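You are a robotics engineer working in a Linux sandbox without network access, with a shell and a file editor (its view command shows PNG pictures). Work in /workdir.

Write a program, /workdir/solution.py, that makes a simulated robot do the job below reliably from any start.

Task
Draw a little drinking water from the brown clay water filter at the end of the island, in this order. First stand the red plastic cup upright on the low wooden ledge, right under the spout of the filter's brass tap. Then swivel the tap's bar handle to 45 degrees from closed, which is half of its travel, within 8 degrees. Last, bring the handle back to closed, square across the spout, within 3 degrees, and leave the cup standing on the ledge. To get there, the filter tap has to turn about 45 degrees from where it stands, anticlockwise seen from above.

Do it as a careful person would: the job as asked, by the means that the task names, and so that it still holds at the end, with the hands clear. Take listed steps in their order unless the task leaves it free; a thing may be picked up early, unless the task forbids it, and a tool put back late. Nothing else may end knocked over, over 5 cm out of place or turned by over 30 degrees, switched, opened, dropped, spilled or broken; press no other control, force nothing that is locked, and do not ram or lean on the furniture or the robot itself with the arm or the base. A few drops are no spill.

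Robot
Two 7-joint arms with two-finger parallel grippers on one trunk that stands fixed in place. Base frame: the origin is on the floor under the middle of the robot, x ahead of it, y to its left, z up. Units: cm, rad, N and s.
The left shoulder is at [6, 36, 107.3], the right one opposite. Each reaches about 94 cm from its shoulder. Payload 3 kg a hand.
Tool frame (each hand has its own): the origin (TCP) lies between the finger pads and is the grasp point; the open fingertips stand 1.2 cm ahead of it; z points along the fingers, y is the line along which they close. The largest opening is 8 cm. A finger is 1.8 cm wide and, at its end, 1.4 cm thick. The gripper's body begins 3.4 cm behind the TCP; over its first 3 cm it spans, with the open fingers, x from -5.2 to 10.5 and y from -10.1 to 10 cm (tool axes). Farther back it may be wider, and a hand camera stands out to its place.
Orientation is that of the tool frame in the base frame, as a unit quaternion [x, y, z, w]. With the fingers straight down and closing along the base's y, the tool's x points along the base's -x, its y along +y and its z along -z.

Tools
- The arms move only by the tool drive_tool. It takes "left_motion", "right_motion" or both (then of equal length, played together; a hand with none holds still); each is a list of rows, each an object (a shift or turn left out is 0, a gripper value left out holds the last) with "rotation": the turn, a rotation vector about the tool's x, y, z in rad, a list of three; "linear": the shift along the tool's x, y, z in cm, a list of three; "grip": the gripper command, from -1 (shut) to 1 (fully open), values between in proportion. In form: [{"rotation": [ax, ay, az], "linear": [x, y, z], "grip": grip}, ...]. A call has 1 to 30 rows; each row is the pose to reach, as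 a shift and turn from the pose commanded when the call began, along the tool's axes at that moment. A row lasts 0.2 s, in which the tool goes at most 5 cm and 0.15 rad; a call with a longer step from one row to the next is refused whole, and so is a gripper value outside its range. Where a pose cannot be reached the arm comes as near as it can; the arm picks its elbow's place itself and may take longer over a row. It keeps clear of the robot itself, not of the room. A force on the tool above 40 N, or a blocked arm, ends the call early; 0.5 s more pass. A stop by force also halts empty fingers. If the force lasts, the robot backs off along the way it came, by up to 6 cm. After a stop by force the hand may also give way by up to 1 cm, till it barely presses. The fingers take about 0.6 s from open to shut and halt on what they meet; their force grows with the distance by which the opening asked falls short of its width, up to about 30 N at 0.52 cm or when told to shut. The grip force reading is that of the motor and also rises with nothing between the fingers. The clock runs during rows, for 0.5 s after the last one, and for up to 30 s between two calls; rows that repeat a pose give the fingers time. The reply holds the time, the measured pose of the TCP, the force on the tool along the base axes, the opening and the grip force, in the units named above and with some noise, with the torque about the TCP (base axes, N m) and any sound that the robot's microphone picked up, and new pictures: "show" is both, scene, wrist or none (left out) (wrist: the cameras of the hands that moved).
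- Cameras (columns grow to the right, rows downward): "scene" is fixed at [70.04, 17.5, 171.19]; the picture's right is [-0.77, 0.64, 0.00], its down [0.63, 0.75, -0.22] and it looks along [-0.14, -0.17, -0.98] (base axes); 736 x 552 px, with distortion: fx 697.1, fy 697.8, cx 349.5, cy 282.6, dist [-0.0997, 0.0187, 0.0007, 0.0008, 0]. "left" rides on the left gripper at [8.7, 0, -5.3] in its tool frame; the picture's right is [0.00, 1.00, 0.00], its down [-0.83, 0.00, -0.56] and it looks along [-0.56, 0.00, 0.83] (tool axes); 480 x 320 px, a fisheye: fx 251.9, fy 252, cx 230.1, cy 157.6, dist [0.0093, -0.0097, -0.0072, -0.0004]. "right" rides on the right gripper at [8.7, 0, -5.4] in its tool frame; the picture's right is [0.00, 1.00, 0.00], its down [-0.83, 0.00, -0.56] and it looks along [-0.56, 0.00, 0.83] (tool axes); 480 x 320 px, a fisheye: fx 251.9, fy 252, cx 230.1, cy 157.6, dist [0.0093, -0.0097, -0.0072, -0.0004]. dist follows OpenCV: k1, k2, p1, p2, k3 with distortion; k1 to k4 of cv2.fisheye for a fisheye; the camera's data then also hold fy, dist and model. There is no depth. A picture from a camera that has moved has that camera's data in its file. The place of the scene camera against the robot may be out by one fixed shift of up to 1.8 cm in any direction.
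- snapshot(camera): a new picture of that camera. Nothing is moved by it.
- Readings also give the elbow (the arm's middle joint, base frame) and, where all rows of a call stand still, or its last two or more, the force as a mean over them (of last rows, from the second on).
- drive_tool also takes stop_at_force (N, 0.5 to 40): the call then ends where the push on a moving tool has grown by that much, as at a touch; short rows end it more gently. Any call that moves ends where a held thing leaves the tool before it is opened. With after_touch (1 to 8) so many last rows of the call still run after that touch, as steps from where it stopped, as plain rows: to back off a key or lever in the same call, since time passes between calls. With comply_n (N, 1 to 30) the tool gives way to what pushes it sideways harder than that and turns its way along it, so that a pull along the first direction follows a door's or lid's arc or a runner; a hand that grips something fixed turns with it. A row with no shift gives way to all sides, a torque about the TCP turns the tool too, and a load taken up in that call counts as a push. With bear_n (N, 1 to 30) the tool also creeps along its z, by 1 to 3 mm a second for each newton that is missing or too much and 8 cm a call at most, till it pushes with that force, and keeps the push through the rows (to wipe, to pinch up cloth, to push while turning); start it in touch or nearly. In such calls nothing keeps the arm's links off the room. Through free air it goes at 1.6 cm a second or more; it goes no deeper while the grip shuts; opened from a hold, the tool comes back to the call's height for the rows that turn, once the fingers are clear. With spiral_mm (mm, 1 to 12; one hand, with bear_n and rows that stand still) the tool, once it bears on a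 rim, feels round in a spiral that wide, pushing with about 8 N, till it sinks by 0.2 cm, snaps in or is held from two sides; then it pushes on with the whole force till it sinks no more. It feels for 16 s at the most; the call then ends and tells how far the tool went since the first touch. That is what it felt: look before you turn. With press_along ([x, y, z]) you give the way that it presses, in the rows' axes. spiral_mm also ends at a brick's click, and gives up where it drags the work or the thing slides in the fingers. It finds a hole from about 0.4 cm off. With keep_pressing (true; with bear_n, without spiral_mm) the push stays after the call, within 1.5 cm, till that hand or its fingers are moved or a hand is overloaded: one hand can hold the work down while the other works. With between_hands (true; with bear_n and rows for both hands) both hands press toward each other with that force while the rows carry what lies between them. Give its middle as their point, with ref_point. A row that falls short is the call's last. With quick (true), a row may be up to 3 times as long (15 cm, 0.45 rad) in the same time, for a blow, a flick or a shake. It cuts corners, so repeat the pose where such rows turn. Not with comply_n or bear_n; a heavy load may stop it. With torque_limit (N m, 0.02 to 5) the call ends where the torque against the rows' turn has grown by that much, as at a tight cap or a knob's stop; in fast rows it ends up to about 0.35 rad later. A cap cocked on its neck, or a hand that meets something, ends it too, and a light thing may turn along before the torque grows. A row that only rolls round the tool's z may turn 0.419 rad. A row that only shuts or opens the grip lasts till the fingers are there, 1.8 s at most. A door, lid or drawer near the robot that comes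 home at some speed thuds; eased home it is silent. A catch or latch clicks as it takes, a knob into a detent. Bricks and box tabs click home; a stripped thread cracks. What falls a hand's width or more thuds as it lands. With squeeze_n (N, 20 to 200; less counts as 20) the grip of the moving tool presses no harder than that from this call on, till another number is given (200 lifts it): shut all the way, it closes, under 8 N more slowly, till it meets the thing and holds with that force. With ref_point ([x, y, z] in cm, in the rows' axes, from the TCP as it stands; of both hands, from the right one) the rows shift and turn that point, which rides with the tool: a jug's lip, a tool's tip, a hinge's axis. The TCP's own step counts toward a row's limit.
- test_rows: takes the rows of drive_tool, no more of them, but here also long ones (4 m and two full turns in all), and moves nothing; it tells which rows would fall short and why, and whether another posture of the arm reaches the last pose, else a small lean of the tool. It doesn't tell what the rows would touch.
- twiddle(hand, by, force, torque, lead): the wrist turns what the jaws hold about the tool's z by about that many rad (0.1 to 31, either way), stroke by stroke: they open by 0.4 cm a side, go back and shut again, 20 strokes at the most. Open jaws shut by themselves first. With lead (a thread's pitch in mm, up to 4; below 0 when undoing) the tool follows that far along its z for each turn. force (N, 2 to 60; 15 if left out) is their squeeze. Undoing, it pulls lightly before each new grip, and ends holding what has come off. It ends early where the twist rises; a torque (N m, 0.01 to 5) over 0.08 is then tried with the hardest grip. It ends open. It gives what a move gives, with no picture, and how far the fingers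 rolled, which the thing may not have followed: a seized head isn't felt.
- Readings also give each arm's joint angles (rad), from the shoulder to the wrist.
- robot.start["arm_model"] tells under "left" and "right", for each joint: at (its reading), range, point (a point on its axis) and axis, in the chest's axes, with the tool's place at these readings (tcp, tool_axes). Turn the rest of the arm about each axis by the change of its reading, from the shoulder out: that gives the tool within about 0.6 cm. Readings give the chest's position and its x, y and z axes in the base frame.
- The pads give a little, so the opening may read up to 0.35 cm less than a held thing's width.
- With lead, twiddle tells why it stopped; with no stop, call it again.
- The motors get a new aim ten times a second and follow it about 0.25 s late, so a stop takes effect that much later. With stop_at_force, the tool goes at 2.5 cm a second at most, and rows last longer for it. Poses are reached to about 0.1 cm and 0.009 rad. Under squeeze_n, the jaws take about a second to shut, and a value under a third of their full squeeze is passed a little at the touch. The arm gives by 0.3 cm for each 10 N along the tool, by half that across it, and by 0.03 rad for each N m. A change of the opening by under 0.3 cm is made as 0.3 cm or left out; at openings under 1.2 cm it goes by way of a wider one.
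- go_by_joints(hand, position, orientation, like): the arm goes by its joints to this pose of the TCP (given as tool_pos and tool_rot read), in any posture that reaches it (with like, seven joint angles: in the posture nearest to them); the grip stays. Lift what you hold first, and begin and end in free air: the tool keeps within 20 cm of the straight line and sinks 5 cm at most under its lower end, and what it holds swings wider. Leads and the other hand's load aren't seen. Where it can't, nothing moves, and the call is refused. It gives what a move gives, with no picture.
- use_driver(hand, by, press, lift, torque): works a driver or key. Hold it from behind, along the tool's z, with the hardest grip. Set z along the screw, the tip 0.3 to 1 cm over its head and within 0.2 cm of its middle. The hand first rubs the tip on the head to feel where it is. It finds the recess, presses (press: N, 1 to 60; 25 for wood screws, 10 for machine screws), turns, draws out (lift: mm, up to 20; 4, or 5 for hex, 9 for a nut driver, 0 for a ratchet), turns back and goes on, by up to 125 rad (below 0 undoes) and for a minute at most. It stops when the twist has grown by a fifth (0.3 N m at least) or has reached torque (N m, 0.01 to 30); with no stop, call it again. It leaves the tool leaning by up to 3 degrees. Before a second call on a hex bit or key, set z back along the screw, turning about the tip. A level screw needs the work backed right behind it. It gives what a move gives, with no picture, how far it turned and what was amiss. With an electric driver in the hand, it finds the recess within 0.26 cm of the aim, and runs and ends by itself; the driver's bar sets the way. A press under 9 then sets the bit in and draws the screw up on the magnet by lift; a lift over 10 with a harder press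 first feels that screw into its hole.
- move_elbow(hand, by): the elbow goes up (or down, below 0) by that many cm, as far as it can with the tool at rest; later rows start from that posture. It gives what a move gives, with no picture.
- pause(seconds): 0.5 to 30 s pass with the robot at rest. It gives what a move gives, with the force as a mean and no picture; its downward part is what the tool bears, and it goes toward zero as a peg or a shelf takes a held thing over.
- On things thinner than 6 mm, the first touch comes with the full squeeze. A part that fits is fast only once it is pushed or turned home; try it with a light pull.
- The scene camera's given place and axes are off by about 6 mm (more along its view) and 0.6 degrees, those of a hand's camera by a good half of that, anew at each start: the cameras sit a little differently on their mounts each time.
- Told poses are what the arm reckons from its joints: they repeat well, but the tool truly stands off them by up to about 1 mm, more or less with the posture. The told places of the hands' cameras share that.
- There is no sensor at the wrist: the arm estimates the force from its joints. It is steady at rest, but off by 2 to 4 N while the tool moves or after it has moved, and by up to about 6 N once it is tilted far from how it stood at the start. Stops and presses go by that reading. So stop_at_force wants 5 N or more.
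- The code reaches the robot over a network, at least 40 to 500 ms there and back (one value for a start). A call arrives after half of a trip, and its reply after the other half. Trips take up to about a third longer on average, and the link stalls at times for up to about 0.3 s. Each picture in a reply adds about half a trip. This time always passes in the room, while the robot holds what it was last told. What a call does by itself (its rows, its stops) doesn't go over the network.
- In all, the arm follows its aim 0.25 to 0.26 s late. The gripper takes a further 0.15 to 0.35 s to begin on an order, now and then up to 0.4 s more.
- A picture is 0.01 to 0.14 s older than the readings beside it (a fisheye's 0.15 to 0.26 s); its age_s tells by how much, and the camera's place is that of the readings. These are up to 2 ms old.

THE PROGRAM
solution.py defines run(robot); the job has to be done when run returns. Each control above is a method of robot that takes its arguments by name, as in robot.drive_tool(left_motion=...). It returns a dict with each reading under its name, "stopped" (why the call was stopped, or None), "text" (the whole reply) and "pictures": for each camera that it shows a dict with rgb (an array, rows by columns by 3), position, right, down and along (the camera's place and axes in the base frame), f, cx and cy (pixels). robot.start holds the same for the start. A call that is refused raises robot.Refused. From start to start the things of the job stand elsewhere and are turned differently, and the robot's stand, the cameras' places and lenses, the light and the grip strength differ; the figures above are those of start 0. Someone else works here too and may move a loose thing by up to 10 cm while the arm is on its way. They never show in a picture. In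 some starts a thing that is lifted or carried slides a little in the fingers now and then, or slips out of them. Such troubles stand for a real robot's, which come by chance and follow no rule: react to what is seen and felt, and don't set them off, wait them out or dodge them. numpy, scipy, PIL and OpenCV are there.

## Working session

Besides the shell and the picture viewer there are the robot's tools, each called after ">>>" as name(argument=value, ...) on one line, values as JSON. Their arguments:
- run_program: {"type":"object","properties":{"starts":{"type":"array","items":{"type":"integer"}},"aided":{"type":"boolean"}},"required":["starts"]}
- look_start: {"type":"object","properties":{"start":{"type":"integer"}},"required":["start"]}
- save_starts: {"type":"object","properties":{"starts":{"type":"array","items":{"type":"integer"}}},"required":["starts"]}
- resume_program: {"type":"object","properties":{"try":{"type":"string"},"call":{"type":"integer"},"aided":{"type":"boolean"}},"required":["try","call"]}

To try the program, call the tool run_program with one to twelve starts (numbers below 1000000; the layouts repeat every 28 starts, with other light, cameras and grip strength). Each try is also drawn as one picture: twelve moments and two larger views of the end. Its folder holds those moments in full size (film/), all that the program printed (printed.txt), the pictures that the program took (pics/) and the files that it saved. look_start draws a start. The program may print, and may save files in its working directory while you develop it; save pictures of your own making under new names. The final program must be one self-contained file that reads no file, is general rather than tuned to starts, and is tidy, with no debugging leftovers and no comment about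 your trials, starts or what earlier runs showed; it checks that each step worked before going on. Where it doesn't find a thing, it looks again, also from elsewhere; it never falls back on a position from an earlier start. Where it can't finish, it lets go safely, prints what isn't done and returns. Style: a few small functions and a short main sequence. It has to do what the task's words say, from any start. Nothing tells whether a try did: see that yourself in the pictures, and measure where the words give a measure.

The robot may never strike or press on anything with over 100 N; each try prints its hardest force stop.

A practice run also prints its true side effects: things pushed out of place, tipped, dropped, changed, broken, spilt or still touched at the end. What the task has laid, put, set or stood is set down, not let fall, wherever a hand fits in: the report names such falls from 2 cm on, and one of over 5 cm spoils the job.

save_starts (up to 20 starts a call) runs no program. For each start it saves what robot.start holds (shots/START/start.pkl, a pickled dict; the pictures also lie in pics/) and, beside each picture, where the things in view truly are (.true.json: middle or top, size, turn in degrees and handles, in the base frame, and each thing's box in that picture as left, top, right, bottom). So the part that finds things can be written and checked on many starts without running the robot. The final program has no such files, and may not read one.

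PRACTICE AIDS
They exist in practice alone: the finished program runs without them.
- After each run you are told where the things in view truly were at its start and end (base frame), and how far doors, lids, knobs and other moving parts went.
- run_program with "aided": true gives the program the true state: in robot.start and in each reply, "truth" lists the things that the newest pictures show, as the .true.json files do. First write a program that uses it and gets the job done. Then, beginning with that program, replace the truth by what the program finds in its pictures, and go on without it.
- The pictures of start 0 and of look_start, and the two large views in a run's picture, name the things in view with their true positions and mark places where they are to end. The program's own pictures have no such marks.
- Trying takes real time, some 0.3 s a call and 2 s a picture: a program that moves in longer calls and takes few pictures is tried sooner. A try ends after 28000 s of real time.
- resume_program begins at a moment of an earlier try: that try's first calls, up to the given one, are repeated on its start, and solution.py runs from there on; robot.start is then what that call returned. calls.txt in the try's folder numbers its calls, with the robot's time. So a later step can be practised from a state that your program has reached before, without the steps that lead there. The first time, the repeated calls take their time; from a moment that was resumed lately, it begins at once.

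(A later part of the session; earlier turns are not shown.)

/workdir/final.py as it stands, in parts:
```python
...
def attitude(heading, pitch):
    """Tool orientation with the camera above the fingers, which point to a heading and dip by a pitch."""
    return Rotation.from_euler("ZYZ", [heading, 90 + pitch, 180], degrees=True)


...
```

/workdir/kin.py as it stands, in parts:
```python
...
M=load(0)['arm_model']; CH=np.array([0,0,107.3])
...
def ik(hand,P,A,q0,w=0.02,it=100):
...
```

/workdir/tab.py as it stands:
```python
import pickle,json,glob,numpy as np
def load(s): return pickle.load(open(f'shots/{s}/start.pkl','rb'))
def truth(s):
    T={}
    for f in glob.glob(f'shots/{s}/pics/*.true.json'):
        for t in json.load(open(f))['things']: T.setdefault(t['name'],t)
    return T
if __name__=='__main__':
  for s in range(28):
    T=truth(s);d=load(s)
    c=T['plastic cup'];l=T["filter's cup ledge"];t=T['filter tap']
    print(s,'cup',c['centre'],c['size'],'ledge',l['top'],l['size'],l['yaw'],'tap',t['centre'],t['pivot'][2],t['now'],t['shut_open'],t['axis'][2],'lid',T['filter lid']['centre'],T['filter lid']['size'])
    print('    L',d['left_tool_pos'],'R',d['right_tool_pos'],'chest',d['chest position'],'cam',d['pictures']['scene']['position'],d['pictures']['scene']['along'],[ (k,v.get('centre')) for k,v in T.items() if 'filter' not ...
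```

```bash
cd /workdir && cat final.py
```

```text
"""Draw a little water from the clay filter: cup under the spout, tap half open, tap shut.

Things are found by fitting their known shapes to colour masks of the pictures. Places are
given in the tap's frame (cm, degrees): origin in the middle of the bar handle, x toward the
filter, y to the left, z up.
"""
import cv2
import numpy as np
from scipy.ndimage import map_coordinates
from scipy.spatial.transform import Rotation

UP = np.array([0.0, 0.0, 1.0])


class Mishap(Exception):
    """A step did not work."""


# ---------------------------------------------------------------- shapes

def grid(*axes):
    """All combinations of the given values, one to a row."""
    return np.stack(np.meshgrid(*axes, indexing="ij"), -1).reshape(-1, len(axes))


def rod(start, end, radius, end_radius=None):
    """Corner points of a cylinder or cone between two points."""
    angles = np.linspace(0, 2 * np.pi, 20, endpoint=False)
    axis = Rotation.align_vectors([np.subtract(end, start)], [UP])[0]
    ring = axis.apply(np.c_[np.cos(angles), np.sin(angles), 0 * angles])
    return np.r_[start + radius * ring, end + (end_radius or radius) * ring]


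def turned(points, degrees):
    """Points turned anticlockwise about the vertical."""
    return Rotation.from_euler("z", degrees, degrees=True).apply(points)


def to_base(points, tap):
    """From the tap's frame to the base frame; tap is its pose: x, y, z, heading."""
    return turned(points, tap[3]) + tap[:3]


def from_base(points, tap):
    return turned(points - tap[:3], -tap[3])


def attitude(heading, pitch):
    """Tool orientation with the camera above the fingers, which point to a heading and dip by a pitch."""
    return Rotation.from_euler("ZYZ", [heading, 90 + pitch, 180], degrees=True)


BAR = grid([-0.38, 0.38], [-3, 3], [-0.8, 0.8])
SPOUT = np.array([(0, 0, -3.8), (-2.6, 0, -3.8), (-3.25, 0, -4.05), (-3.5, 0, -4.7), (-3.5, 0, -7)])
VALVE = [rod((0, 0, -2.2), (0, 0, 0), 0.5), rod((0, 0, -4.9), (0, 0, -2.1), 1.03),
         rod((0, 0, -3.8), (1.9, 0, -3.8), 0.55)] + [rod(a, b, 0.65) for a, b in zip(SPOUT, SPOUT[1:])]
POT = np.concatenate([rod((15, 0, z), (15, 0, z + 14), 9.5)[::2] for z in (0, 15)])
CUP = rod((0, 0, 0), (0, 0, 9.5), 2.95, 3.8)
FINGER = np.array([(4.85, -0.63), (4.85, 0.87), (5.35, 0.87), (5.35, -0.66), (6.6, -2.28), (6.6, -3.0)])

TAP_HEIGHT = 73.8            # of the bar handle over the floor
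COUNTER, LEDGE = 17.7, -21.2
UNDER_SPOUT = np.array([SPOUT[-1, 0], 0, LEDGE])
GRASP_HEIGHT = 6.6           # over the cup's foot: keeps the gripper's body off what the cup stands on
LIFT = 2.6                   # clears low things on the counter, and keeps the rim under the spout
WIDE, CUP_GAPS = 8.0, (5.5, 7.8)
FREE_AIR = -13               # up to this x the hand and the cup are clear of the filter and the counter
COUNTER_HEADING, LEDGE_HEADING = -12, -22
FORK_HEADING, FORK_PITCH, FORK_GAP = -45, 10, 4.0
HALF_OPEN = 45

# Vantages in the free air before the filter: place, heading, pitch.
OVERVIEW = ((-16, 16, 46), -35, 20)
ABOVE_TAP = ((-15, 9, 14), -30, 20)
BEFORE_TAP = ((-15, 5, 1.5), LEDGE_HEADING, 0)
BESIDE_TAP = ((-9, 9, 4), FORK_HEADING, FORK_PITCH)
BEFORE_COUNTER = ((FREE_AIR, 28, 27), COUNTER_HEADING, 0)
ABOVE_COUNTER = ((FREE_AIR, 28, 42), COUNTER_HEADING, 15)


def tap_parts(tap, angle=0):
    return [to_base(part, tap) for part in VALVE + [turned(BAR, angle)]]


# ---------------------------------------------------------------- seeing

def colour_masks(rgb):
    """Soft masks of brass, clay and the cup's red, by a tint that light and shade leave alone."""
    red, green, blue = np.log(cv2.GaussianBlur(rgb.astype(np.float32), (0, 0), 0.7) + 8).transpose(2, 0, 1)
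    tint = 2 * green - red - blue
    tint = (tint - np.median(tint)) * (red - blue > 0.3)
    ramps = {"brass": (tint - 0.15) / 0.3, "red": (-tint - 0.45) / 0.3,
             "clay": (-tint - 0.05) / 0.12 * (tint > -0.6)}
    disc = cv2.getStructuringElement(cv2.MORPH_ELLIPSE, (5, 5))
    masks = {name: cv2.morphologyEx(ramp.clip(0, 1), cv2.MORPH_CLOSE, disc) for name, ramp in ramps.items()}
    outlines, _ = cv2.findContours(np.uint8(masks["red"] > 0.5), cv2.RETR_EXTERNAL, cv2.CHAIN_APPROX_SIMPLE)
    for outline in outlines:
        cv2.fillConvexPoly(masks["red"], cv2.convexHull(outline), 1)
    return masks


class View:
    """A picture's colour masks with the geometry of its camera."""

    def __init__(self, picture, shift=(0, 0, 0)):
        self.picture = picture
        self.axes = np.array([picture["right"], picture["down"], picture["along"]])
        self.eye = picture["position"] + np.dot(shift, self.axes)
        self.masks = colour_masks(picture["rgb"])

    def project(self, points):
        lens, k = self.picture, self.picture["dist"]
        x, y, z = np.moveaxis((points - self.eye) @ self.axes.T, -1, 0)
        off_axis = np.hypot(x, y) + 1e-9
        angle = np.arctan2(off_axis, z)
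        if lens["model"] == "fisheye":
            radius, terms = np.minimum(angle, 1.35), [k[3], k[2], k[1], k[0], 1]
        else:
            radius, terms = np.tan(np.minimum(angle, 0.8)), [k[4], k[1], k[0], 1]
        scale = radius * np.polyval(terms, radius ** 2) / off_axis
        return np.stack([lens["f"] * scale * x + lens["cx"], lens["fy"] * scale * y + lens["cy"]], -1)

    def sample(self, image, points):
        column, row = np.moveaxis(self.project(points), -1, 0)
        return map_coordinates(image, [row, column], order=1)

    def spots(self, colour, height, smallest, largest):
        """Middles of the patches of a colour, taken to lie at a height, with areas (cm2) in a range."""
        cell = 0.4
        steps = np.arange(-110, 110, cell)
        plane = grid(steps + self.eye[0], steps + self.eye[1], [height]).reshape(len(steps), -1, 3)
        _, _, stats, middles = cv2.connectedComponentsWithStats(
            np.uint8(self.sample(self.masks[colour], plane) > 0.5))
        return [plane[int(row), int(column)] for (column, row), cells in zip(middles, stats[:, 4])
                if smallest < cells * cell ** 2 < largest]

    def window(self, parts):
        """The pixel box round some parts: left, top, right, bottom."""
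        pixels = self.project(np.concatenate(parts))
        size = np.array(self.picture["rgb"].shape[1::-1])
        low = np.clip(pixels.min(0) - 20, 0, size - 2)
        return np.r_[low, np.clip(pixels.max(0) + 20, low + 2, size)].astype(int)

    def compare(self, colour, parts, window):
        """The silhouette of convex parts and the mask of a colour, both within a window."""
        left, top, right, bottom = window
        fine = np.zeros((3 * (bottom - top), 3 * (right - left)), np.uint8)
        for part in parts:
            corners = 16 * (3 * (self.project(part) - (left, top)) + 1)
            cv2.fillConvexPoly(fine, cv2.convexHull(corners.astype(np.int32)), 255, shift=4)
        drawn = cv2.resize(fine, (right - left, bottom - top), interpolation=cv2.INTER_AREA) / 255
        return drawn, self.masks[colour][top:bottom, left:right]


def fit(views, colour, shape, guess, steps):
    """Adjust shape()'s parameters till its silhouette covers a colour; gives them and the overlap (0 to 1)."""
    def pairs(trial):
        parts = shape(trial)
        return [view.compare(colour, parts, window) for view, window in zip(views, windows)]

    def misfit(trial):
        return np.concatenate([cv2.GaussianBlur(a - b, (0, 0), blur).ravel() for a, b in pairs(trial)])

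    values = np.array(guess, float)
    for blur in (8, 4, 2, 1):
        windows = [view.window(shape(values)) for view in views]
        for _ in range(5):
            slopes = np.array([misfit(values + step) - misfit(values - step) for step in np.diag(steps)]) / 2
            change = np.linalg.solve(slopes @ slopes.T + 1e-4 * np.eye(len(steps)), slopes @ misfit(values))
            values -= change.clip(-10, 10) * steps
            if abs(change).max() < 0.1:
                break
    return values, min(np.minimum(a, b).sum() / (np.maximum(a, b).sum() + 1) for a, b in pairs(values))


def camera_shift(picture, position, rotation):
    """A score, and how far a hand camera sits off its told place, from the open fingers' white edges."""
    edges, inward = [], []
    for start, end in zip(FINGER, FINGER[1:]):
        length = np.linalg.norm(end - start)
        dy, dz = (end - start) / length
        for y, z in start + np.outer(np.arange(0.1, length - 0.05, 0.1), (dy, dz)):
            edges += [(1.0, y, z), (1.0, -y, z)]
            inward += [(0, dz, -dy), (0, -dz, -dy)]
    edges, inward = position + rotation.apply(edges), 0.08 * rotation.apply(inward)
    view, shift = View(picture), np.zeros(3)
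    white = cv2.GaussianBlur(np.log(picture["rgb"].min(2) + 20.0), (0, 0), 1)
    for step, count in ((0.1, 13), (0.02, 5)):
        trials = shift + step * grid(*[np.arange(-count, count + 1)] * 3)
        points = edges - (trials @ view.axes)[:, None]
        contrast = view.sample(white, points + inward) - view.sample(white, points - inward)
        scores = np.tanh(contrast / 0.7).mean(1)
        shift = trials[scores.argmax()]
    return scores.max(), shift


def spot_tap(views):
    """The tap's rough pose, as a brass T with the clay pot behind it, or None."""
    headings, offsets = np.arange(-180, 180, 4), np.arange(-3, 3.1, 0.5)
    skeleton = np.r_[grid([0], np.linspace(-2.7, 2.7, 6), [0]), SPOUT]
    tap, pot = (np.array([turned(points, heading) for heading in headings]) for points in (skeleton, POT))
    best, pose = 0.35, None
    for view in views:
        brass = cv2.GaussianBlur(view.masks["brass"], (0, 0), 1)
        for spot in view.spots("brass", TAP_HEIGHT - 2, 3, 70):
            places = spot + grid(offsets, offsets, [2])[:, None, None]
            scores = view.sample(brass, places + tap).mean(2) * view.sample(view.masks["clay"], places + pot).mean(2)
            i, j = np.unravel_index(scores.argmax(), scores.shape)
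            if scores[i, j] > best:
                best, pose = scores[i, j], np.r_[places[i, 0, 0], headings[j]]
    return pose


def standing_cup(hand):
    """The foot of the red cup, if it is seen upright near by on the counter or the ledge, else None."""
    view, best, foot = hand.look(), 0.8, None
    for level, within in ((COUNTER, 45), (LEDGE, 13)):
        for spot in view.spots("red", hand.tap[2] + level + 5, 25, 600):
            place, overlap = fit([view], "red", lambda xy: [to_base(CUP + (*xy, level), hand.tap)],
                                 from_base(spot, hand.tap)[:2], (0.1, 0.1))
            if overlap > best and np.hypot(*place) < within:
                best, foot = overlap, np.r_[place, level]
    return foot


def cup_in_hand(hand):
    """The foot of the cup that is between the fingers."""
    foot, overlap = fit([hand.look()], "red", lambda xyz: [to_base(CUP + xyz, hand.tap)],
                        hand.place() - GRASP_HEIGHT * UP, (0.05, 0.05, 0.05))
    if overlap < 0.6 or hand.read("finger_gap") < CUP_GAPS[0]:
        raise Mishap("the cup is not between the fingers")
    return foot


def bar_angle(hand, guess):
    """How far the bar handle stands from closed."""
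    found, overlap = fit([hand.look()], "brass", lambda v: tap_parts(hand.tap + (v[1], v[2], 0, 0), v[0]),
                         (guess, 0, 0), (1.5, 0.08, 0.08))
    if overlap < 0.5:
        raise Mishap("the tap's handle cannot be made out")
    return found[0]


# ---------------------------------------------------------------- moving

class Hand:
    """One arm with its camera. Once tap is set, it takes places in the tap's frame."""

    def __init__(self, robot, side):
        self.robot, self.side, self.reading = robot, side, robot.start
        self.sign = 1 if side == "left" else -1
        self.rest_joints = self.read("joint angles")
        self.shift_score, self.shift = 0, np.zeros(3)
        self.tap = None

    def read(self, name):
        return self.reading[f"{self.side}_{name}"]

    def pose(self):
        return np.array(self.read("tool_pos")), Rotation.from_quat(self.read("tool_rot"))

    def place(self):
        return from_base(self.pose()[0], self.tap)

    def holds_cup(self):
        return CUP_GAPS[0] < self.read("finger_gap") < CUP_GAPS[1]

    def play(self, rows, **options):
        self.reading = self.robot.drive_tool(**{f"{self.side}_motion": rows}, **options)

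    def grip(self, gap):
        self.play([{"grip": 2 * gap / WIDE - 1}] * 2, squeeze_n=20)

    def look(self):
        """A picture taken at rest; the camera is set against the open fingers till that is sure."""
        self.play([{"linear": [0, 0, 0]}], show="wrist")
        picture = self.reading["pictures"][self.side]
        if self.shift_score < 0.65 and self.read("finger_gap") > WIDE - 0.1:
            score, shift = camera_shift(picture, *self.pose())
            if score > self.shift_score:
                self.shift_score, self.shift = score, shift
        return View(picture, self.shift)

    def confirm(self, goal, goal_rotation):
        position, rotation = self.pose()
        missed = np.linalg.norm(goal - position) > 1 or (goal_rotation * rotation.inv()).magnitude() > 0.07
        if self.reading["stopped"] or missed:
            raise Mishap(self.reading["stopped"] or "the hand fell short of a pose")

    def drive(self, goal, goal_rotation, step=3.0, to_touch=False, **options):
        """Go straight to a pose of the base frame, which has to be reached unless a touch is sought."""
        position, rotation = self.pose()
        shift, turn = rotation.inv().apply(goal - position), (rotation.inv() * goal_rotation).as_rotvec()
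        count = int(np.clip(np.ceil(max(np.linalg.norm(shift) / step, np.linalg.norm(turn) / 0.12)), 1, 30))
        self.play([{"linear": (shift * part).tolist(), "rotation": (turn * part).tolist()}
                   for part in np.arange(1, count + 1) / count], **options)
        if not to_touch:
            self.confirm(goal, goal_rotation)

    def swing(self, goal, goal_rotation, like):
        """Go by the joints, high above everything, into a posture near the given one."""
        self.reading = self.robot.go_by_joints(hand=self.side, position=[float(x) for x in goal],
                                               orientation=goal_rotation.as_quat().tolist(), like=list(like))
        self.confirm(goal, goal_rotation)

    def move(self, place, heading, pitch=0, **options):
        self.drive(to_base(place, self.tap), attitude(self.tap[3] + heading, pitch), **options)

    def nudge(self, shift, **options):
        position, rotation = self.pose()
        self.drive(position + turned(shift, self.tap[3]), rotation, **options)

    def withdraw(self):
        """Back straight out into the free air before the filter and the counter."""
        ahead = turned(self.pose()[1].apply(UP), -self.tap[3]) * (1, 1, 0)
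        depth = self.place()[0] - FREE_AIR
        if depth > 1:
            self.nudge(-ahead * depth / max(ahead[0], 0.5), step=2)


def face_filter(hand):
    """Swing to the overview with the elbow up and in line between the shoulder and the wrist."""
    place, heading, pitch = OVERVIEW
    position, rotation = to_base(place, hand.tap), attitude(hand.tap[3] + heading, pitch)
    x, y, _ = position - 20 * rotation.apply(UP) - (6, 36 * hand.sign, 0)
    bearing = np.arctan2(y, x)
    bend = (bearing - np.radians(hand.tap[3] + heading)) % (2 * np.pi)
    hand.swing(position, rotation, [-hand.sign * bearing, 0.3, 0, 2.1, hand.sign * (np.pi - bend), 1.3, 0])


def persist(step, hand, *arguments, tries=3):
    """Do a step; where it goes wrong, back out, open empty fingers and begin it again."""
    for tries_left in reversed(range(tries)):
        try:
            return step(hand, *arguments)
        except Mishap:
            hand.withdraw()
            if not hand.holds_cup():
                hand.grip(WIDE)
            if not tries_left:
                raise


# ---------------------------------------------------------------- the filter

def find_filter(robot):
    """Survey from high up; gives the hand on the better side, facing the filter."""
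    hands = [Hand(robot, "left"), Hand(robot, "right")]
    for hand in hands:
        position, rotation = hand.pose()
        hand.drive(np.r_[position[:2], 130], rotation)
    for x, y in ((45, 40), (32, 55), (55, 22)):
        for hand in hands:
            hand.swing(np.array([x, hand.sign * y, 135]), attitude(180, 60), hand.rest_joints)
        scene = View(robot.snapshot(camera="scene")["pictures"]["scene"])
        tap = spot_tap([scene] + [hand.look() for hand in hands])
        if tap is not None:
            hand = hands[0] if to_base(OVERVIEW[0], tap)[1] > 0 else hands[1]
            hand.tap = tap
            face_filter(hand)
            hand.tap = spot_tap([hand.look()])
            if hand.tap is not None:
                return hand
    raise Mishap("the filter's tap is not seen")


def measure_tap(hand):
    """Fix the tap's frame from three close views that agree."""
    views = []
    for vantage in (ABOVE_TAP, BESIDE_TAP, BEFORE_TAP):
        hand.move(*vantage)
        views.append(hand.look())
        tap, overlap = fit(views, "brass", tap_parts, hand.tap, (0.08, 0.08, 0.08, 1.5))
        if overlap < 0.55:
            raise Mishap("the tap does not look as it should")
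        hand.tap = tap
    if hand.shift_score < 0.4:
        raise Mishap("the hand's camera does not make out the fingers")


# ---------------------------------------------------------------- the cup

def find_cup(hand):
    for vantage in (BEFORE_TAP, BEFORE_COUNTER, ABOVE_COUNTER, OVERVIEW):
        hand.move(*vantage)
        foot = standing_cup(hand)
        if foot is not None:
            return foot
    raise Mishap("the red cup is not seen standing on the counter or the ledge")


def is_under_spout(foot):
    return np.linalg.norm(foot - UNDER_SPOUT) < 1.2


def check_cup(hand):
    if not is_under_spout(find_cup(hand)):
        raise Mishap("the cup does not stand under the spout")


def way_in(hand, foot):
    """Go before the level that a cup's foot is on; gives the heading and the direction to reach it by."""
    place, heading, _ = BEFORE_COUNTER if foot[2] > 0 else BEFORE_TAP
    hand.move(place, heading, step=2.5)
    return heading, turned((1, 0, 0), heading)


def reach_cup(hand, foot):
    """Bring the open fingers round the cup, looking anew on the way; gives where it stands by then."""
    heading, ahead = way_in(hand, foot)
    for _ in range(8):
        grasp = foot + GRASP_HEIGHT * UP
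        standoff = max(8, (grasp - hand.place()) @ ahead - 5)
        hand.move(grasp - standoff * ahead, heading)
        before, foot = foot, standing_cup(hand)
        if foot is None:
            raise Mishap("the cup went out of sight")
        if standoff == 8 and np.linalg.norm(foot - before) < 0.7:
            grasp = foot + GRASP_HEIGHT * UP
            hand.move(grasp - 5.5 * ahead, heading)
            hand.move(grasp - 0.5 * ahead, heading, step=0.5, stop_at_force=10)
            if np.linalg.norm(cup_in_hand(hand) - foot) < 1.2:
                return foot
            break
    raise Mishap("the cup does not stay put")


def lift_cup(hand, foot):
    """Grip the cup and bring it out; one that stays behind in the fingers is set down again."""
    hand.grip(0)
    if not hand.holds_cup():
        raise Mishap("the fingers missed the cup")
    hand.nudge(LIFT * UP, step=1)
    if np.linalg.norm(cup_in_hand(hand) - foot - LIFT * UP) > 1.5:
        lower_cup(hand, foot)
        raise Mishap("the cup slid in the fingers")
    hand.withdraw()


def lower_cup(hand, spot):
    """Lower the held cup till it stands on a spot, let go and back out."""
    foot = cup_in_hand(hand)
    for _ in range(4):
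        hand.nudge(spot - foot - 0.7 * UP, step=0.2, to_touch=True, stop_at_force=5)
        foot = cup_in_hand(hand)
        if foot[2] - spot[2] < 0.6:
            hand.grip(WIDE)
            hand.withdraw()
            return
    raise Mishap("the cup does not come down on its place")


def set_cup(hand, spot):
    """Carry the held cup to a spot, allowing for how it sits in the fingers, and stand it there."""
    heading, ahead = way_in(hand, spot)
    for standoff, step in ((12, 2), (0, 1)):
        foot = cup_in_hand(hand)
        hand.move(hand.place() - foot + spot + LIFT * UP - standoff * ahead, heading, step=step)
    lower_cup(hand, spot)


def stand_cup(hand):
    """Fetch the cup to under the spout; if it cannot be stood there, it goes back to where it was."""
    foot = find_cup(hand)
    if is_under_spout(foot):
        return
    foot = reach_cup(hand, foot)
    try:
        lift_cup(hand, foot)
        persist(set_cup, hand, UNDER_SPOUT, tries=2)
    finally:
        if hand.holds_cup():
            hand.withdraw()
            set_cup(hand, foot)
    check_cup(hand)


# ---------------------------------------------------------------- the handle

def push_place(angle, side):
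    """Where the hand is when its left (side 1) or right (side -1) finger touches the bar at an angle."""
    reach, setback = (3.1, 0.3) if side > 0 else (2.4, 1.2)
    return turned((0.5 * side, reach, 0.2), angle) - turned((setback, side * FORK_GAP / 2, 0), FORK_HEADING)


def fork_bar(hand):
    """Slide the half-open fingers round the bar's near end."""
    hand.move(*BESIDE_TAP)
    hand.grip(FORK_GAP)
    entry = push_place(bar_angle(hand, HALF_OPEN / 2), 1) + turned((-0.2, 0.65, 0), FORK_HEADING)
    hand.move(entry - turned((4, 0, 0), FORK_HEADING), FORK_HEADING, FORK_PITCH)
    hand.move(entry, FORK_HEADING, FORK_PITCH, step=0.5, stop_at_force=12)


def open_tap(hand):
    """Push the forked bar round to half open in shrinking strides, measuring it after each."""
    aim = 0.55 * HALF_OPEN
    hand.move(push_place(aim, 1), FORK_HEADING, FORK_PITCH, step=0.3)
    for _ in range(7):
        rest = HALF_OPEN - bar_angle(hand, aim)
        if rest < 2.5:
            break
        stride = rest - 1 if rest < 9 else 0.65 * rest
        hand.nudge(push_place(aim + stride, 1) - push_place(aim, 1), step=0.2)
        aim += stride
    if abs(rest) > 6:
        raise Mishap(f"the handle went to {HALF_OPEN - rest:.0f} degrees")
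    hand.robot.pause(seconds=1)


def shut_tap(hand):
    """Push the forked bar back till its stop is felt, then draw back and see that it is square."""
    for force in (7, 14, 22):
        hand.move(push_place(14, -1), FORK_HEADING, FORK_PITCH, step=0.4)
        hand.move(push_place(-10, -1), FORK_HEADING, FORK_PITCH, step=0.07, to_touch=True, stop_at_force=force)
        hand.move(*BESIDE_TAP, step=1.5)
        if abs(bar_angle(hand, 0)) < 2:
            return
        fork_bar(hand)
    raise Mishap("the handle does not go back to closed")


def draw_water(hand):
    fork_bar(hand)
    try:
        open_tap(hand)
    finally:
        shut_tap(hand)
    hand.grip(WIDE)


def run(robot):
    steps = [(measure_tap, "find the tap"),
             (stand_cup, "stand the cup under the spout"),
             (draw_water, "open the tap halfway and shut it again"),
             (check_cup, "leave the cup standing on the ledge")]
    try:
        hand = find_filter(robot)
        while steps:
            persist(steps[0][0], hand)
            del steps[0]
        print("Done: the cup stands under the spout, and the tap was half open and is shut again.")
    except (Mishap, robot.Refused) as trouble:
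        print(f"Not done: {'; '.join(name for _, name in steps)} ({trouble}).")
```

```bash
cd /workdir && cat devtail.py faults.py; for s in 22 9 11; do echo == $s; cat runs/014_start$s/dev.txt; cat runs/014_start$s/calls.txt | cut -c1-250; cat runs/014_start$s/printed.txt | tail -20; done; cat kin.py
```

```text
# ---- development logging
import sys, pickle
np.set_printoptions(precision=2, suppress=True, linewidth=200)
_LOG = open("dev.txt", "w")
def _p(*a): print(*a, file=_LOG, flush=True)
def _who():
    f = sys._getframe(2); n = []
    while f and len(n) < 3:
        if f.f_code.co_name not in ("play", "drive", "_w", "_play"): n.append(f.f_code.co_name)
        f = f.f_back
    return "<".join(n)
def _wrap(name):
    g = globals()[name]
    def _w(*a, **k):
        r = g(*a, **k); _p("   ", name, _who(), r); return r
    globals()[name] = _w
for _n in ("fit", "camera_shift", "spot_tap"): _wrap(_n)
def _state(s, who):
    pl = s.place() if s.tap is not None else s.pose()[0]
    ex = [l for l in s.reading["text"].split("\n") if not l.startswith(("left_", "right_", "time_s", "chest")) and "joints allow" not in l]
    _p(who, "t", s.reading["time_s"], pl, "q", np.array(s.read("joint angles")), "F", s.read("ft_force"), "gap", s.read("finger_gap"), s.read("finger_force"), [e[:150] for e in ex] or "")
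_pl, _sw = Hand.play, Hand.swing
def _play(s, rows, **k):
    _pl(s, rows, **k)
    if "show" not in k: _state(s, _who())
def _swing(s, *a):
    _sw(s, *a); _state(s, "swing " + s.side)
Hand.play, Hand.swing = _play, _swing
_mi = Mishap.__init__
def _init(s, *a): _p("MISHAP", a); print("MISHAP", a); _mi(s, *a)
Mishap.__init__ = _init

# ---- development only: forced faults to exercise the recovery paths
import time
FAULT = {}
_run = run
def run(robot):
    import hashlib
    key = tuple(np.round(robot.start["left_tool_pos"], 1))
    FAULT["kind"] = KINDS.get(str(key[0]), None); _p("FAULT", key, FAULT); print("FAULT", FAULT)
    _run(robot)
_nudge, _move = Hand.nudge, Hand.move
def _loosen(s):
    s.play([{"grip": 1}] * 3); s.play([{"grip": -1}] * 5)
def nudge(s, shift, **k):
    who = sys._getframe(1).f_code.co_name
    if FAULT["kind"] == "edge" and who == "withdraw" and s.holds_cup():
        FAULT["kind"] = None; _nudge(s, turned((-4, 0, 0), -12)); s.play([{"grip": 1}] * 3); _nudge(s, 1.5 * UP); s.play([{"grip": -1}] * 5); raise Mishap("forced slip")
    _nudge(s, shift, **k)
    if FAULT["kind"] == "lift" and who == "lift_cup":
        FAULT["kind"] = None; _loosen(s)
def move(s, place, *a, **k):
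    who = sys._getframe(1).f_code.co_name
    if FAULT["kind"] == "ledge" and who == "set_cup" and k.get("step") == 1:
        FAULT["kind"] = None; _move(s, np.array(place) + (-1, 3, 0), *a, **k); s.play([{"grip": 1}] * 3); _nudge(s, (-6, 2.4, 0)); s.play([{"grip": -1}] * 5); raise Mishap("forced slip")
    if FAULT["kind"] == "shut" and who == "shut_tap" and k.get("to_touch"):
        FAULT["kind"] = None; return
    _move(s, place, *a, **k)
    if FAULT["kind"] == "hover" and who == "set_cup" and k.get("step") == 1:
        FAULT["kind"] = None; _loosen(s)
Hand.nudge, Hand.move = nudge, move
_spot = spot_tap
def spot_tap(v):
    if str(FAULT["kind"]).startswith("blind"):
        FAULT["n"] = FAULT.get("n", 0) + 1
        if FAULT["n"] in (1, 3): _spot(v); return None
    return _spot(v)
_sc = standing_cup
def standing_cup(h):
    r = _sc(h)
    if str(FAULT["kind"]).startswith("blind"):
        FAULT["m"] = FAULT.get("m", 0) + 1
        if FAULT["m"] <= 3: return None
    return r
== 22
FAULT (np.float64(64.6), np.float64(18.8), np.float64(113.3)) {'kind': 'blind'}
find_filter<run<run t 1.8 [ 64.6   18.82 129.98] q [ 0.2   0.25  0.1   1.14 -0.03  1.75  0.3 ] F [-1.0, 1.7, 0.2] gap 8.01 0.1 
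find_filter<run<run t 3.3 [ 58.27 -19.75 129.96] q [0.21 0.01 0.09 1.47 0.   1.66 0.3 ] F [-0.8, -1.5, 0.7] gap 8.01 0.0 
swing left t 5.8 [ 45.08  39.9  134.98] q [-0.01 -0.04 -0.06  1.34 -0.05  2.36 -0.1 ] F [-2.2, 0.9, 1.9] gap 8.01 0.1 
swing right t 7.6 [ 45.03 -40.02 134.99] q [ 0.02 -0.04 -0.09  1.34 -0.05  2.36 -0.1 ] F [-1.8, -2.3, 0.6] gap 8.01 0.0 
    camera_shift look<find_filter<run (np.float64(0.629611425343355), array([-0.12,  0.08,  0.32]))
    camera_shift look<find_filter<run (np.float64(0.7625228103686653), array([-0.28,  0.04,  0.18]))
    spot_tap spot_tap<find_filter<run [71.5  -5.58 73.8  40.  ]
swing left t 13.8 [ 31.99  54.98 135.02] q [-0.71 -0.34  0.2   1.68 -0.25  2.24 -0.65] F [-1.7, 1.2, 0.8] gap 8.01 0.1 
swing right t 15.6 [ 31.98 -55.05 134.97] q [-0.41 -0.33 -0.02  1.67 -0.29  2.26 -0.57] F [-0.1, -3.2, 0.9] gap 8.01 0.0 
    camera_shift look<find_filter<run (np.float64(0.723453961993505), array([-0.14,  0.1 ,  0.36]))
    spot_tap spot_tap<find_filter<run [71.5  -5.58 73.8  40.  ]
swing right t 21.7 [-15.97  16.03  46.06] q [ 0.4  -0.4   0.28  2.42 -1.59  0.49 -1.23] F [3.9, 0.8, -1.4] gap 8.01 0.1 
    spot_tap spot_tap<find_filter<run [71.48 -7.3  73.8  44.  ]
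1 1.8 s drive_tool
2 3.3 s drive_tool
3 5.8 s go_by_joints
4 7.6 s go_by_joints
5 7.7 s snapshot
6 9.5 s drive_tool
7 11.0 s drive_tool
8 13.8 s go_by_joints
9 15.6 s go_by_joints
10 15.7 s snapshot
11 16.7 s drive_tool
12 18.2 s drive_tool
13 21.7 s go_by_joints
14 22.6 s drive_tool
FAULT {'kind': 'blind'}
Not done: find the tap; stand the cup under the spout; open the tap halfway and shut it again; leave the cup standing on the ledge (it found no way there; nothing moved).
== 9
FAULT (np.float64(40.5), np.float64(-6.8), np.float64(112.2)) {'kind': 'blind'}
find_filter<run<run t 1.8 [ 40.44  -6.75 129.99] q [ 0.81  0.01  0.08  1.46 -0.    1.67  0.89] F [-0.5, -3.4, 0.4] gap 8.0 0.0 
find_filter<run<run t 3.5 [ 38.5  -41.7  130.01] q [-0.09 -0.66 -0.05  2.09 -0.03  1.71 -0.13] F [-0.7, 0.3, -0.6] gap 8.0 0.1 
swing left t 6.1 [ 45.05  39.98 134.98] q [-0.14 -0.04  0.06  1.34 -0.05  2.36 -0.1 ] F [-0.2, -3.6, -1.1] gap 8.0 0.1 
swing right t 8.2 [ 45.   -40.   134.97] q [-0.07 -0.04 -0.01  1.34 -0.05  2.36 -0.1 ] F [1.1, 0.1, 1.9] gap 8.0 0.0 
    camera_shift look<find_filter<run (np.float64(0.7844862589539775), array([-0.42,  0.  , -0.44]))
    camera_shift look<find_filter<run (np.float64(0.8140674909982991), array([ 0.1 , -0.02,  0.2 ]))
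    spot_tap spot_tap<find_filter<run [ 23.53 -45.56  73.8  -88.  ]
swing left t 14.0 [ 31.94  54.99 134.96] q [ 0.51 -0.46 -0.66  1.64 -0.41  2.37 -0.24] F [-1.9, -1.9, 2.0] gap 8.0 0.1 
swing right t 16.1 [ 31.96 -54.99 134.98] q [-0.81 -0.35  0.27  1.68 -0.23  2.23 -0.68] F [0.5, 0.4, 1.3] gap 8.0 0.0 
    spot_tap spot_tap<find_filter<run [ 23.53 -45.56  73.8  -92.  ]
swing right t 20.9 [-16.04  16.02  45.96] q [-0.02 -0.04  0.52  1.95 -0.56  2.32 -0.58] F [1.2, -3.2, 1.9] gap 8.0 0.1 
    spot_tap spot_tap<find_filter<run [ 24.3  -45.42  73.8  -92.  ]
1 1.8 s drive_tool
2 3.5 s drive_tool
3 6.1 s go_by_joints
4 8.2 s go_by_joints
5 8.4 s snapshot
6 9.4 s drive_tool
7 11.0 s drive_tool
8 14.0 s go_by_joints
9 16.1 s go_by_joints
10 16.3 s snapshot
11 17.3 s drive_tool
12 18.3 s drive_tool
13 20.9 s go_by_joints
14 21.8 s drive_tool
FAULT {'kind': 'blind'}
Not done: find the tap; stand the cup under the spout; open the tap halfway and shut it again; leave the cup standing on the ledge (it found no way there; nothing moved).
== 11
FAULT (np.float64(57.3), np.float64(14.7), np.float64(117.4)) {'kind': 'blind'}
find_filter<run<run t 1.9 [ 57.27  14.78 130.03] q [ 0.3   0.04  0.09  1.43 -0.    1.67  0.39] F [0.7, 0.4, 1.5] gap 8.0 0.0 
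find_filter<run<run t 3.3 [ 60.23 -30.96 129.97] q [ 0.07 -0.    0.03  1.48  0.    1.66  0.09] F [0.6, 0.7, -0.3] gap 8.0 0.0 
swing left t 5.5 [ 44.94  40.05 135.  ] q [ 0.06 -0.04 -0.13  1.34 -0.05  2.36 -0.09] F [-0.3, 0.8, 0.0] gap 8.0 0.0 
swing right t 7.5 [ 45.03 -40.08 134.95] q [-0.02 -0.04 -0.06  1.34 -0.05  2.36 -0.1 ] F [2.0, -0.6, -1.8] gap 8.0 0.0 
    camera_shift look<find_filter<run (np.float64(0.7663322084541325), array([ 0.14,  0.26, -0.4 ]))
    camera_shift look<find_filter<run (np.float64(0.8397362809552319), array([ 0.02, -0.26,  0.3 ]))
    spot_tap spot_tap<find_filter<run [ 52.74 -11.61  73.8  -52.  ]
swing left t 14.4 [ 32.07  54.91 135.  ] q [-0.33 -0.33 -0.08  1.67 -0.29  2.27 -0.54] F [-0.8, -0.2, 0.2] gap 8.0 0.1 
swing right t 16.6 [ 31.94 -55.01 134.96] q [-0.71 -0.34  0.19  1.68 -0.25  2.24 -0.64] F [1.4, 0.6, -0.7] gap 8.0 0.1 
    spot_tap spot_tap<find_filter<run [ 53.24 -11.61  73.8  -48.  ]
swing left t 24.3 [-15.98  15.98  45.97] q [-0.23 -0.25  0.39  2.27  1.45  1.22  1.19] F [-0.4, 2.0, 2.0] gap 8.0 0.0 
    spot_tap spot_tap<find_filter<run [ 52.52 -11.02  73.8  -48.  ]
1 1.9 s drive_tool
2 3.3 s drive_tool
3 5.5 s go_by_joints
4 7.5 s go_by_joints
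5 7.9 s snapshot
6 9.2 s drive_tool
7 11.0 s drive_tool
8 14.4 s go_by_joints
9 16.6 s go_by_joints
10 17.0 s snapshot
11 19.1 s drive_tool
12 20.4 s drive_tool
13 24.3 s go_by_joints
14 25.4 s drive_tool
FAULT {'kind': 'blind'}
Not done: find the tap; stand the cup under the spout; open the tap halfway and shut it again; leave the cup standing on the ledge (it found no way there; nothing moved).
import numpy as np
from scipy.spatial.transform import Rotation as Rot
from scipy.optimize import least_squares
from tab import load
M=load(0)['arm_model']; CH=np.array([0,0,107.3])
def fk(hand,q,all=False):
    m=M[hand];R=np.eye(3);t=np.zeros(3);pts=[];ax=[]
    for p,a,d in zip(m['point'],m['axis'],np.array(q)-m['at']):
        a=np.array(a)/np.linalg.norm(a);p=np.array(p)
        pts.append(R@p+t+CH);ax.append(R@a)
        Rj=Rot.from_rotvec(a*d).as_matrix()
        t=t+R@(p-Rj@p);R=R@Rj
    P=R@np.array(m['tcp'])+t+CH;A=R@np.array(m['tool_axes']).T
    return (P,A,np.array(pts),np.array(ax)) if all else (P,A)
def ik(hand,P,A,q0,w=0.02,it=100):
    lo,hi=np.array(M[hand]['range']).T;lo=lo+.05;hi=hi-.05;q=np.clip(q0,lo,hi)
    for i in range(it):
        p,a,pts,ax=fk(hand,q,True)
        e=np.r_[(P-p)/30,Rot.from_matrix(A@a.T).as_rotvec()]
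        if np.linalg.norm(e)<1e-3: return q,True
        J=np.vstack([np.cross(ax,p-pts).T/30,ax.T])
        for _ in range(3):
            dq=J.T@np.linalg.solve(J@J.T+1e-3*np.eye(6),e)
            bad=((q<=lo)&(dq<0))|((q>=hi)&(dq>0))
            if not bad.any():break
            J[:,bad]=0
        dq*=min(1,.3/max(1e-9,np.abs(dq).max()))
        q=np.clip(q+dq,lo,hi)
    return q,False
def tool(head,pitch,roll=0):
    h,p=np.radians([head,pitch]);z=np.array([np.cos(h)*np.cos(p),np.sin(h)*np.cos(p),-np.sin(p)])
    y=np.array([np.sin(h),-np.cos(h),0]);x=np.cross(y,z)
    return np.c_[x,y,z]@Rot.from_euler('z',roll,degrees=True).as_matrix()
if __name__=='__main__':
    print(tool(0,0),tool(0,90))
    d=load(1)
    for h in('left','right'):print(fk(h,d[h+'_joint angles']),d[h+'_tool_pos'])
```

```bash
cd /workdir && cat > t_surv.py <<'E'
from kin import *
import final as F
np.set_printoptions(precision=2,suppress=True)
print(np.array(M['left']['range']).T)
for x,y,z in [(45,40,135),(32,55,135),(55,22,135),(50,25,135),(45,22,135),(42,20,135),(40,18,135),(30,35,135)]:
    for h,s in(('left',1),('right',-1)):
        q,ok=ik(h,np.array([x,s*y,z]),F.attitude(180,60).as_matrix(),np.array([0,0,0,1.5,0,2,0]))
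        print(x,y,z,h,ok,q)
E
python3 t_surv.py; ls runs/014_start22 runs/014_start22/pics
```

```text
[[-2.86 -1.73 -2.86  0.1  -2.86 -0.58 -3.65]
 [ 2.86  1.73  2.86  3.04  2.86  3.12  2.08]]
45 40 135 left True [-0.04 -0.04 -0.04  1.34 -0.05  2.36 -0.1 ]
45 40 135 right True [-0.04 -0.04 -0.04  1.34 -0.05  2.36 -0.1 ]
32 55 135 left True [-0.15 -0.34 -0.22  1.66 -0.32  2.29 -0.49]
32 55 135 right True [-0.15 -0.34 -0.22  1.66 -0.32  2.29 -0.49]
55 22 135 left False [ 0.03  0.7   0.73  0.3  -0.22  2.69  0.56]
55 22 135 right False [ 0.03  0.7   0.72  0.3  -0.22  2.69  0.56]
50 25 135 left True [0.1  0.2  0.1  1.04 0.13 2.42 0.28]
50 25 135 right True [0.1  0.2  0.1  1.04 0.13 2.42 0.28]
45 22 135 left True [0.13 0.02 0.13 1.28 0.18 2.35 0.35]
45 22 135 right True [0.13 0.02 0.13 1.28 0.18 2.35 0.35]
42 20 135 left True [ 0.14 -0.07  0.15  1.38  0.21  2.32  0.4 ]
42 20 135 right True [ 0.14 -0.07  0.15  1.38  0.21  2.32  0.4 ]
40 18 135 left True [ 0.16 -0.11  0.18  1.43  0.25  2.3   0.45]
40 18 135 right True [ 0.16 -0.11  0.18  1.43  0.25  2.3   0.45]
30 35 135 left True [ 0.01 -0.5   0.01  1.8   0.02  2.37  0.03]
30 35 135 right True [ 0.01 -0.5   0.01  1.8   0.02  2.37  0.03]
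runs/014_start22:
calls.txt
dev.txt
film
film.png
pics
printed.txt
solution.py

runs/014_start22/pics:
000_left.json
000_left.png
000_right.json
000_right.png
000_scene.json
000_scene.png
006_scene.json
006_scene.png
007_left.json
007_left.png
008_right.json
008_right.png
012_scene.json
012_scene.png
013_left.json
013_left.png
014_right.json
014_right.png
017_right.json
017_right.png
```

```bash
cd /workdir && sed -i 's/((45, 40), (32, 55), (55, 22))/((45, 40), (32, 55), (45, 25))/' final.py && grep -n "(45, 40)" final.py && (cat final.py devtail.py; echo "KINDS={'64.6':'blind','40.5':'blind','57.3':'blind'}"; cat faults.py) > solution.py
```

```text
352:    for x, y in ((45, 40), (32, 55), (45, 25)):
```

>>> run_program(starts=[22,9,11], aided=true)

```text
start 22: the program ran to its end; ended at 135 s after 82 calls; force stops 0; side effects: none; picture: runs/015_start22/film.png
truly, at the start (base frame, cm): plastic cup middle [58.7, 14.8, 96.3], turned 45.0 degrees; filter's cup ledge top [68.9, -10.3, 52.6], turned 45.0 degrees; filter tap middle [71.4, -7.8, 73.7], turned to 0.0 degrees (shut 0.0, open 90.0); ice shaver disc middle [52.0, 35.0, 109.5], turned to 0.0 degrees (shut 0.0, open 360.0); ice shaver pusher middle [51.5, 35.4, 113.1], turned to -0.0 degrees (shut 0.0, open 115.0); ice shaver middle [53.7, 36.1, 104.0], turned -45.0 degrees; filter lid middle [82.0, 2.8, 105.5], turned 45.0 degrees; filter's top pot middle [82.0, 2.8, 95.5], turned 45.0 degrees; ice shaver wheel middle [46.6, 49.6, 112.2], turned to 0.0 degrees (shut 0.0, open 360.0); plastic cup middle [67.5, 54.8, 96.3], turned 45.0 degrees; dry coconut middle [89.1, 49.5, 97.0], turned 45.0 degrees
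truly, at the end (base frame, cm): plastic cup middle [69.0, -10.3, 57.4], turned 32.0 degrees; filter's cup ledge top [68.9, -10.3, 52.6], turned 45.0 degrees; filter tap middle [71.4, -7.8, 73.7], turned to 0.0 degrees (shut 0.0, open 90.0); ice shaver pusher middle [51.5, 35.4, 113.1], turned to -0.0 degrees (shut 0.0, open 115.0); ice shaver disc middle [52.0, 35.0, 109.5], turned to 0.0 degrees (shut 0.0, open 360.0); ice shaver wheel middle [46.6, 49.6, 112.2], turned to 0.0 degrees (shut 0.0, open 360.0); filter's top pot middle [82.0, 2.8, 95.5], turned 45.0 degrees; ice shaver middle [53.7, 36.1, 104.0], turned -45.0 degrees; filter lid middle [82.0, 2.8, 105.5], turned 45.0 degrees
truly, parts that move: filter tap turns from 0 (shut) to 90 (open) degrees: 0 at the start, 0 to 45.4 on the way, 0 at the end; ice shaver disc turns from 0 (shut) to 360 (open) degrees: 0 at the start, 0 to 0 on the way, 0 at the end; ice shaver pusher turns from 0 (shut) to 115 (open) degrees: -0 at the start, -0 to -0 on the way, -0 at the end; ice shaver wheel turns from 0 (shut) to 360 (open) degrees: 0 at the start, 0 to 0 on the way, 0 at the end; grater pusher turns from 0 (shut) to 115 (open) degrees: -0 at the start, -0 to -0 on the way, -0 at the end; coconut grater crank turns from 0 (shut) to 360 (open) degrees: 0 at the start, 0 to 0 on the way, 0 at the end
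FAULT {'kind': 'blind'}
Done: the cup stands under the spout, and the tap was half open and is shut again.

start 9: the program ran to its end; ended at 130 s after 80 calls; force stops 0; side effects: none; picture: runs/015_start9/film.png
truly, at the start (base frame, cm): plastic cup middle [49.0, -52.0, 96.3], turned -90.0 degrees; filter's cup ledge top [24.0, -41.5, 52.6], turned -90.0 degrees; filter tap middle [24.0, -45.0, 73.7], turned to 0.0 degrees (shut 0.0, open 90.0); filter lid middle [24.0, -60.0, 105.5], turned -90.0 degrees; filter's top pot middle [24.0, -60.0, 95.5], turned -90.0 degrees; ice shaver pusher middle [68.6, -61.5, 113.1], turned to -0.0 degrees (shut 0.0, open 115.0); ice shaver disc middle [68.0, -61.5, 109.5], turned to 0.0 degrees (shut 0.0, open 360.0); ice shaver middle [67.5, -63.5, 104.0], turned 180.0 degrees
truly, at the end (base frame, cm): plastic cup middle [24.0, -41.5, 57.4], turned -100.0 degrees; filter's cup ledge top [24.0, -41.5, 52.6], turned -90.0 degrees; filter tap middle [24.0, -45.0, 73.7], turned to 0.0 degrees (shut 0.0, open 90.0); filter's top pot middle [24.0, -60.0, 95.5], turned -90.0 degrees; filter lid middle [24.0, -60.0, 105.5], turned -90.0 degrees
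truly, parts that move: filter tap turns from 0 (shut) to 90 (open) degrees: 0 at the start, 0 to 43.5 on the way, 0 at the end; ice shaver pusher turns from 0 (shut) to 115 (open) degrees: -0 at the start, -0 to -0 on the way, -0 at the end; ice shaver disc turns from 0 (shut) to 360 (open) degrees: 0 at the start, 0 to 0 on the way, 0 at the end; stand mixer head turns from 0 (shut) to 50 (open) degrees: -0 at the start, -0 to -0 on the way, -0 at the end; ice shaver wheel turns from 0 (shut) to 360 (open) degrees: 0 at the start, 0 to 0 on the way, 0 at the end
FAULT {'kind': 'blind'}
Done: the cup stands under the spout, and the tap was half open and is shut again.

start 11: the program ran to its end; ended at 150 s after 80 calls; force stops 0; side effects: none; picture: runs/015_start11/film.png
truly, at the start (base frame, cm): plastic cup middle [75.0, 1.4, 96.3], turned -45.0 degrees; filter's cup ledge top [49.9, -8.8, 52.6], turned -45.0 degrees; filter tap middle [52.3, -11.3, 73.7], turned to 0.0 degrees (shut 0.0, open 90.0); filter lid middle [62.9, -21.9, 105.5], turned -45.0 degrees; filter's top pot middle [62.9, -21.9, 95.5], turned -45.0 degrees; ice shaver pusher middle [95.5, 8.6, 113.1], turned to -0.0 degrees (shut 0.0, open 115.0); ice shaver disc middle [95.1, 8.1, 109.5], turned to 0.0 degrees (shut 0.0, open 360.0); ice shaver middle [96.2, 6.4, 104.0], turned -135.0 degrees
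truly, at the end (base frame, cm): plastic cup middle [49.9, -8.8, 57.4], turned -56.0 degrees; filter's cup ledge top [49.9, -8.8, 52.6], turned -45.0 degrees; filter tap middle [52.3, -11.3, 73.7], turned to 0.0 degrees (shut 0.0, open 90.0); filter's top pot middle [62.9, -21.9, 95.5], turned -45.0 degrees; filter lid middle [62.9, -21.9, 105.5], turned -45.0 degrees
truly, parts that move: filter tap turns from 0 (shut) to 90 (open) degrees: 0 at the start, 0 to 46.1 on the way, 0 at the end; ice shaver pusher turns from 0 (shut) to 115 (open) degrees: -0 at the start, -0 to -0 on the way, -0 at the end; ice shaver disc turns from 0 (shut) to 360 (open) degrees: 0 at the start, 0 to 0 on the way, 0 at the end; ice shaver wheel turns from 0 (shut) to 360 (open) degrees: 0 at the start, 0 to 0 on the way, 0 at the end
FAULT {'kind': 'blind'}
Done: the cup stands under the spout, and the tap was half open and is shut again.
```

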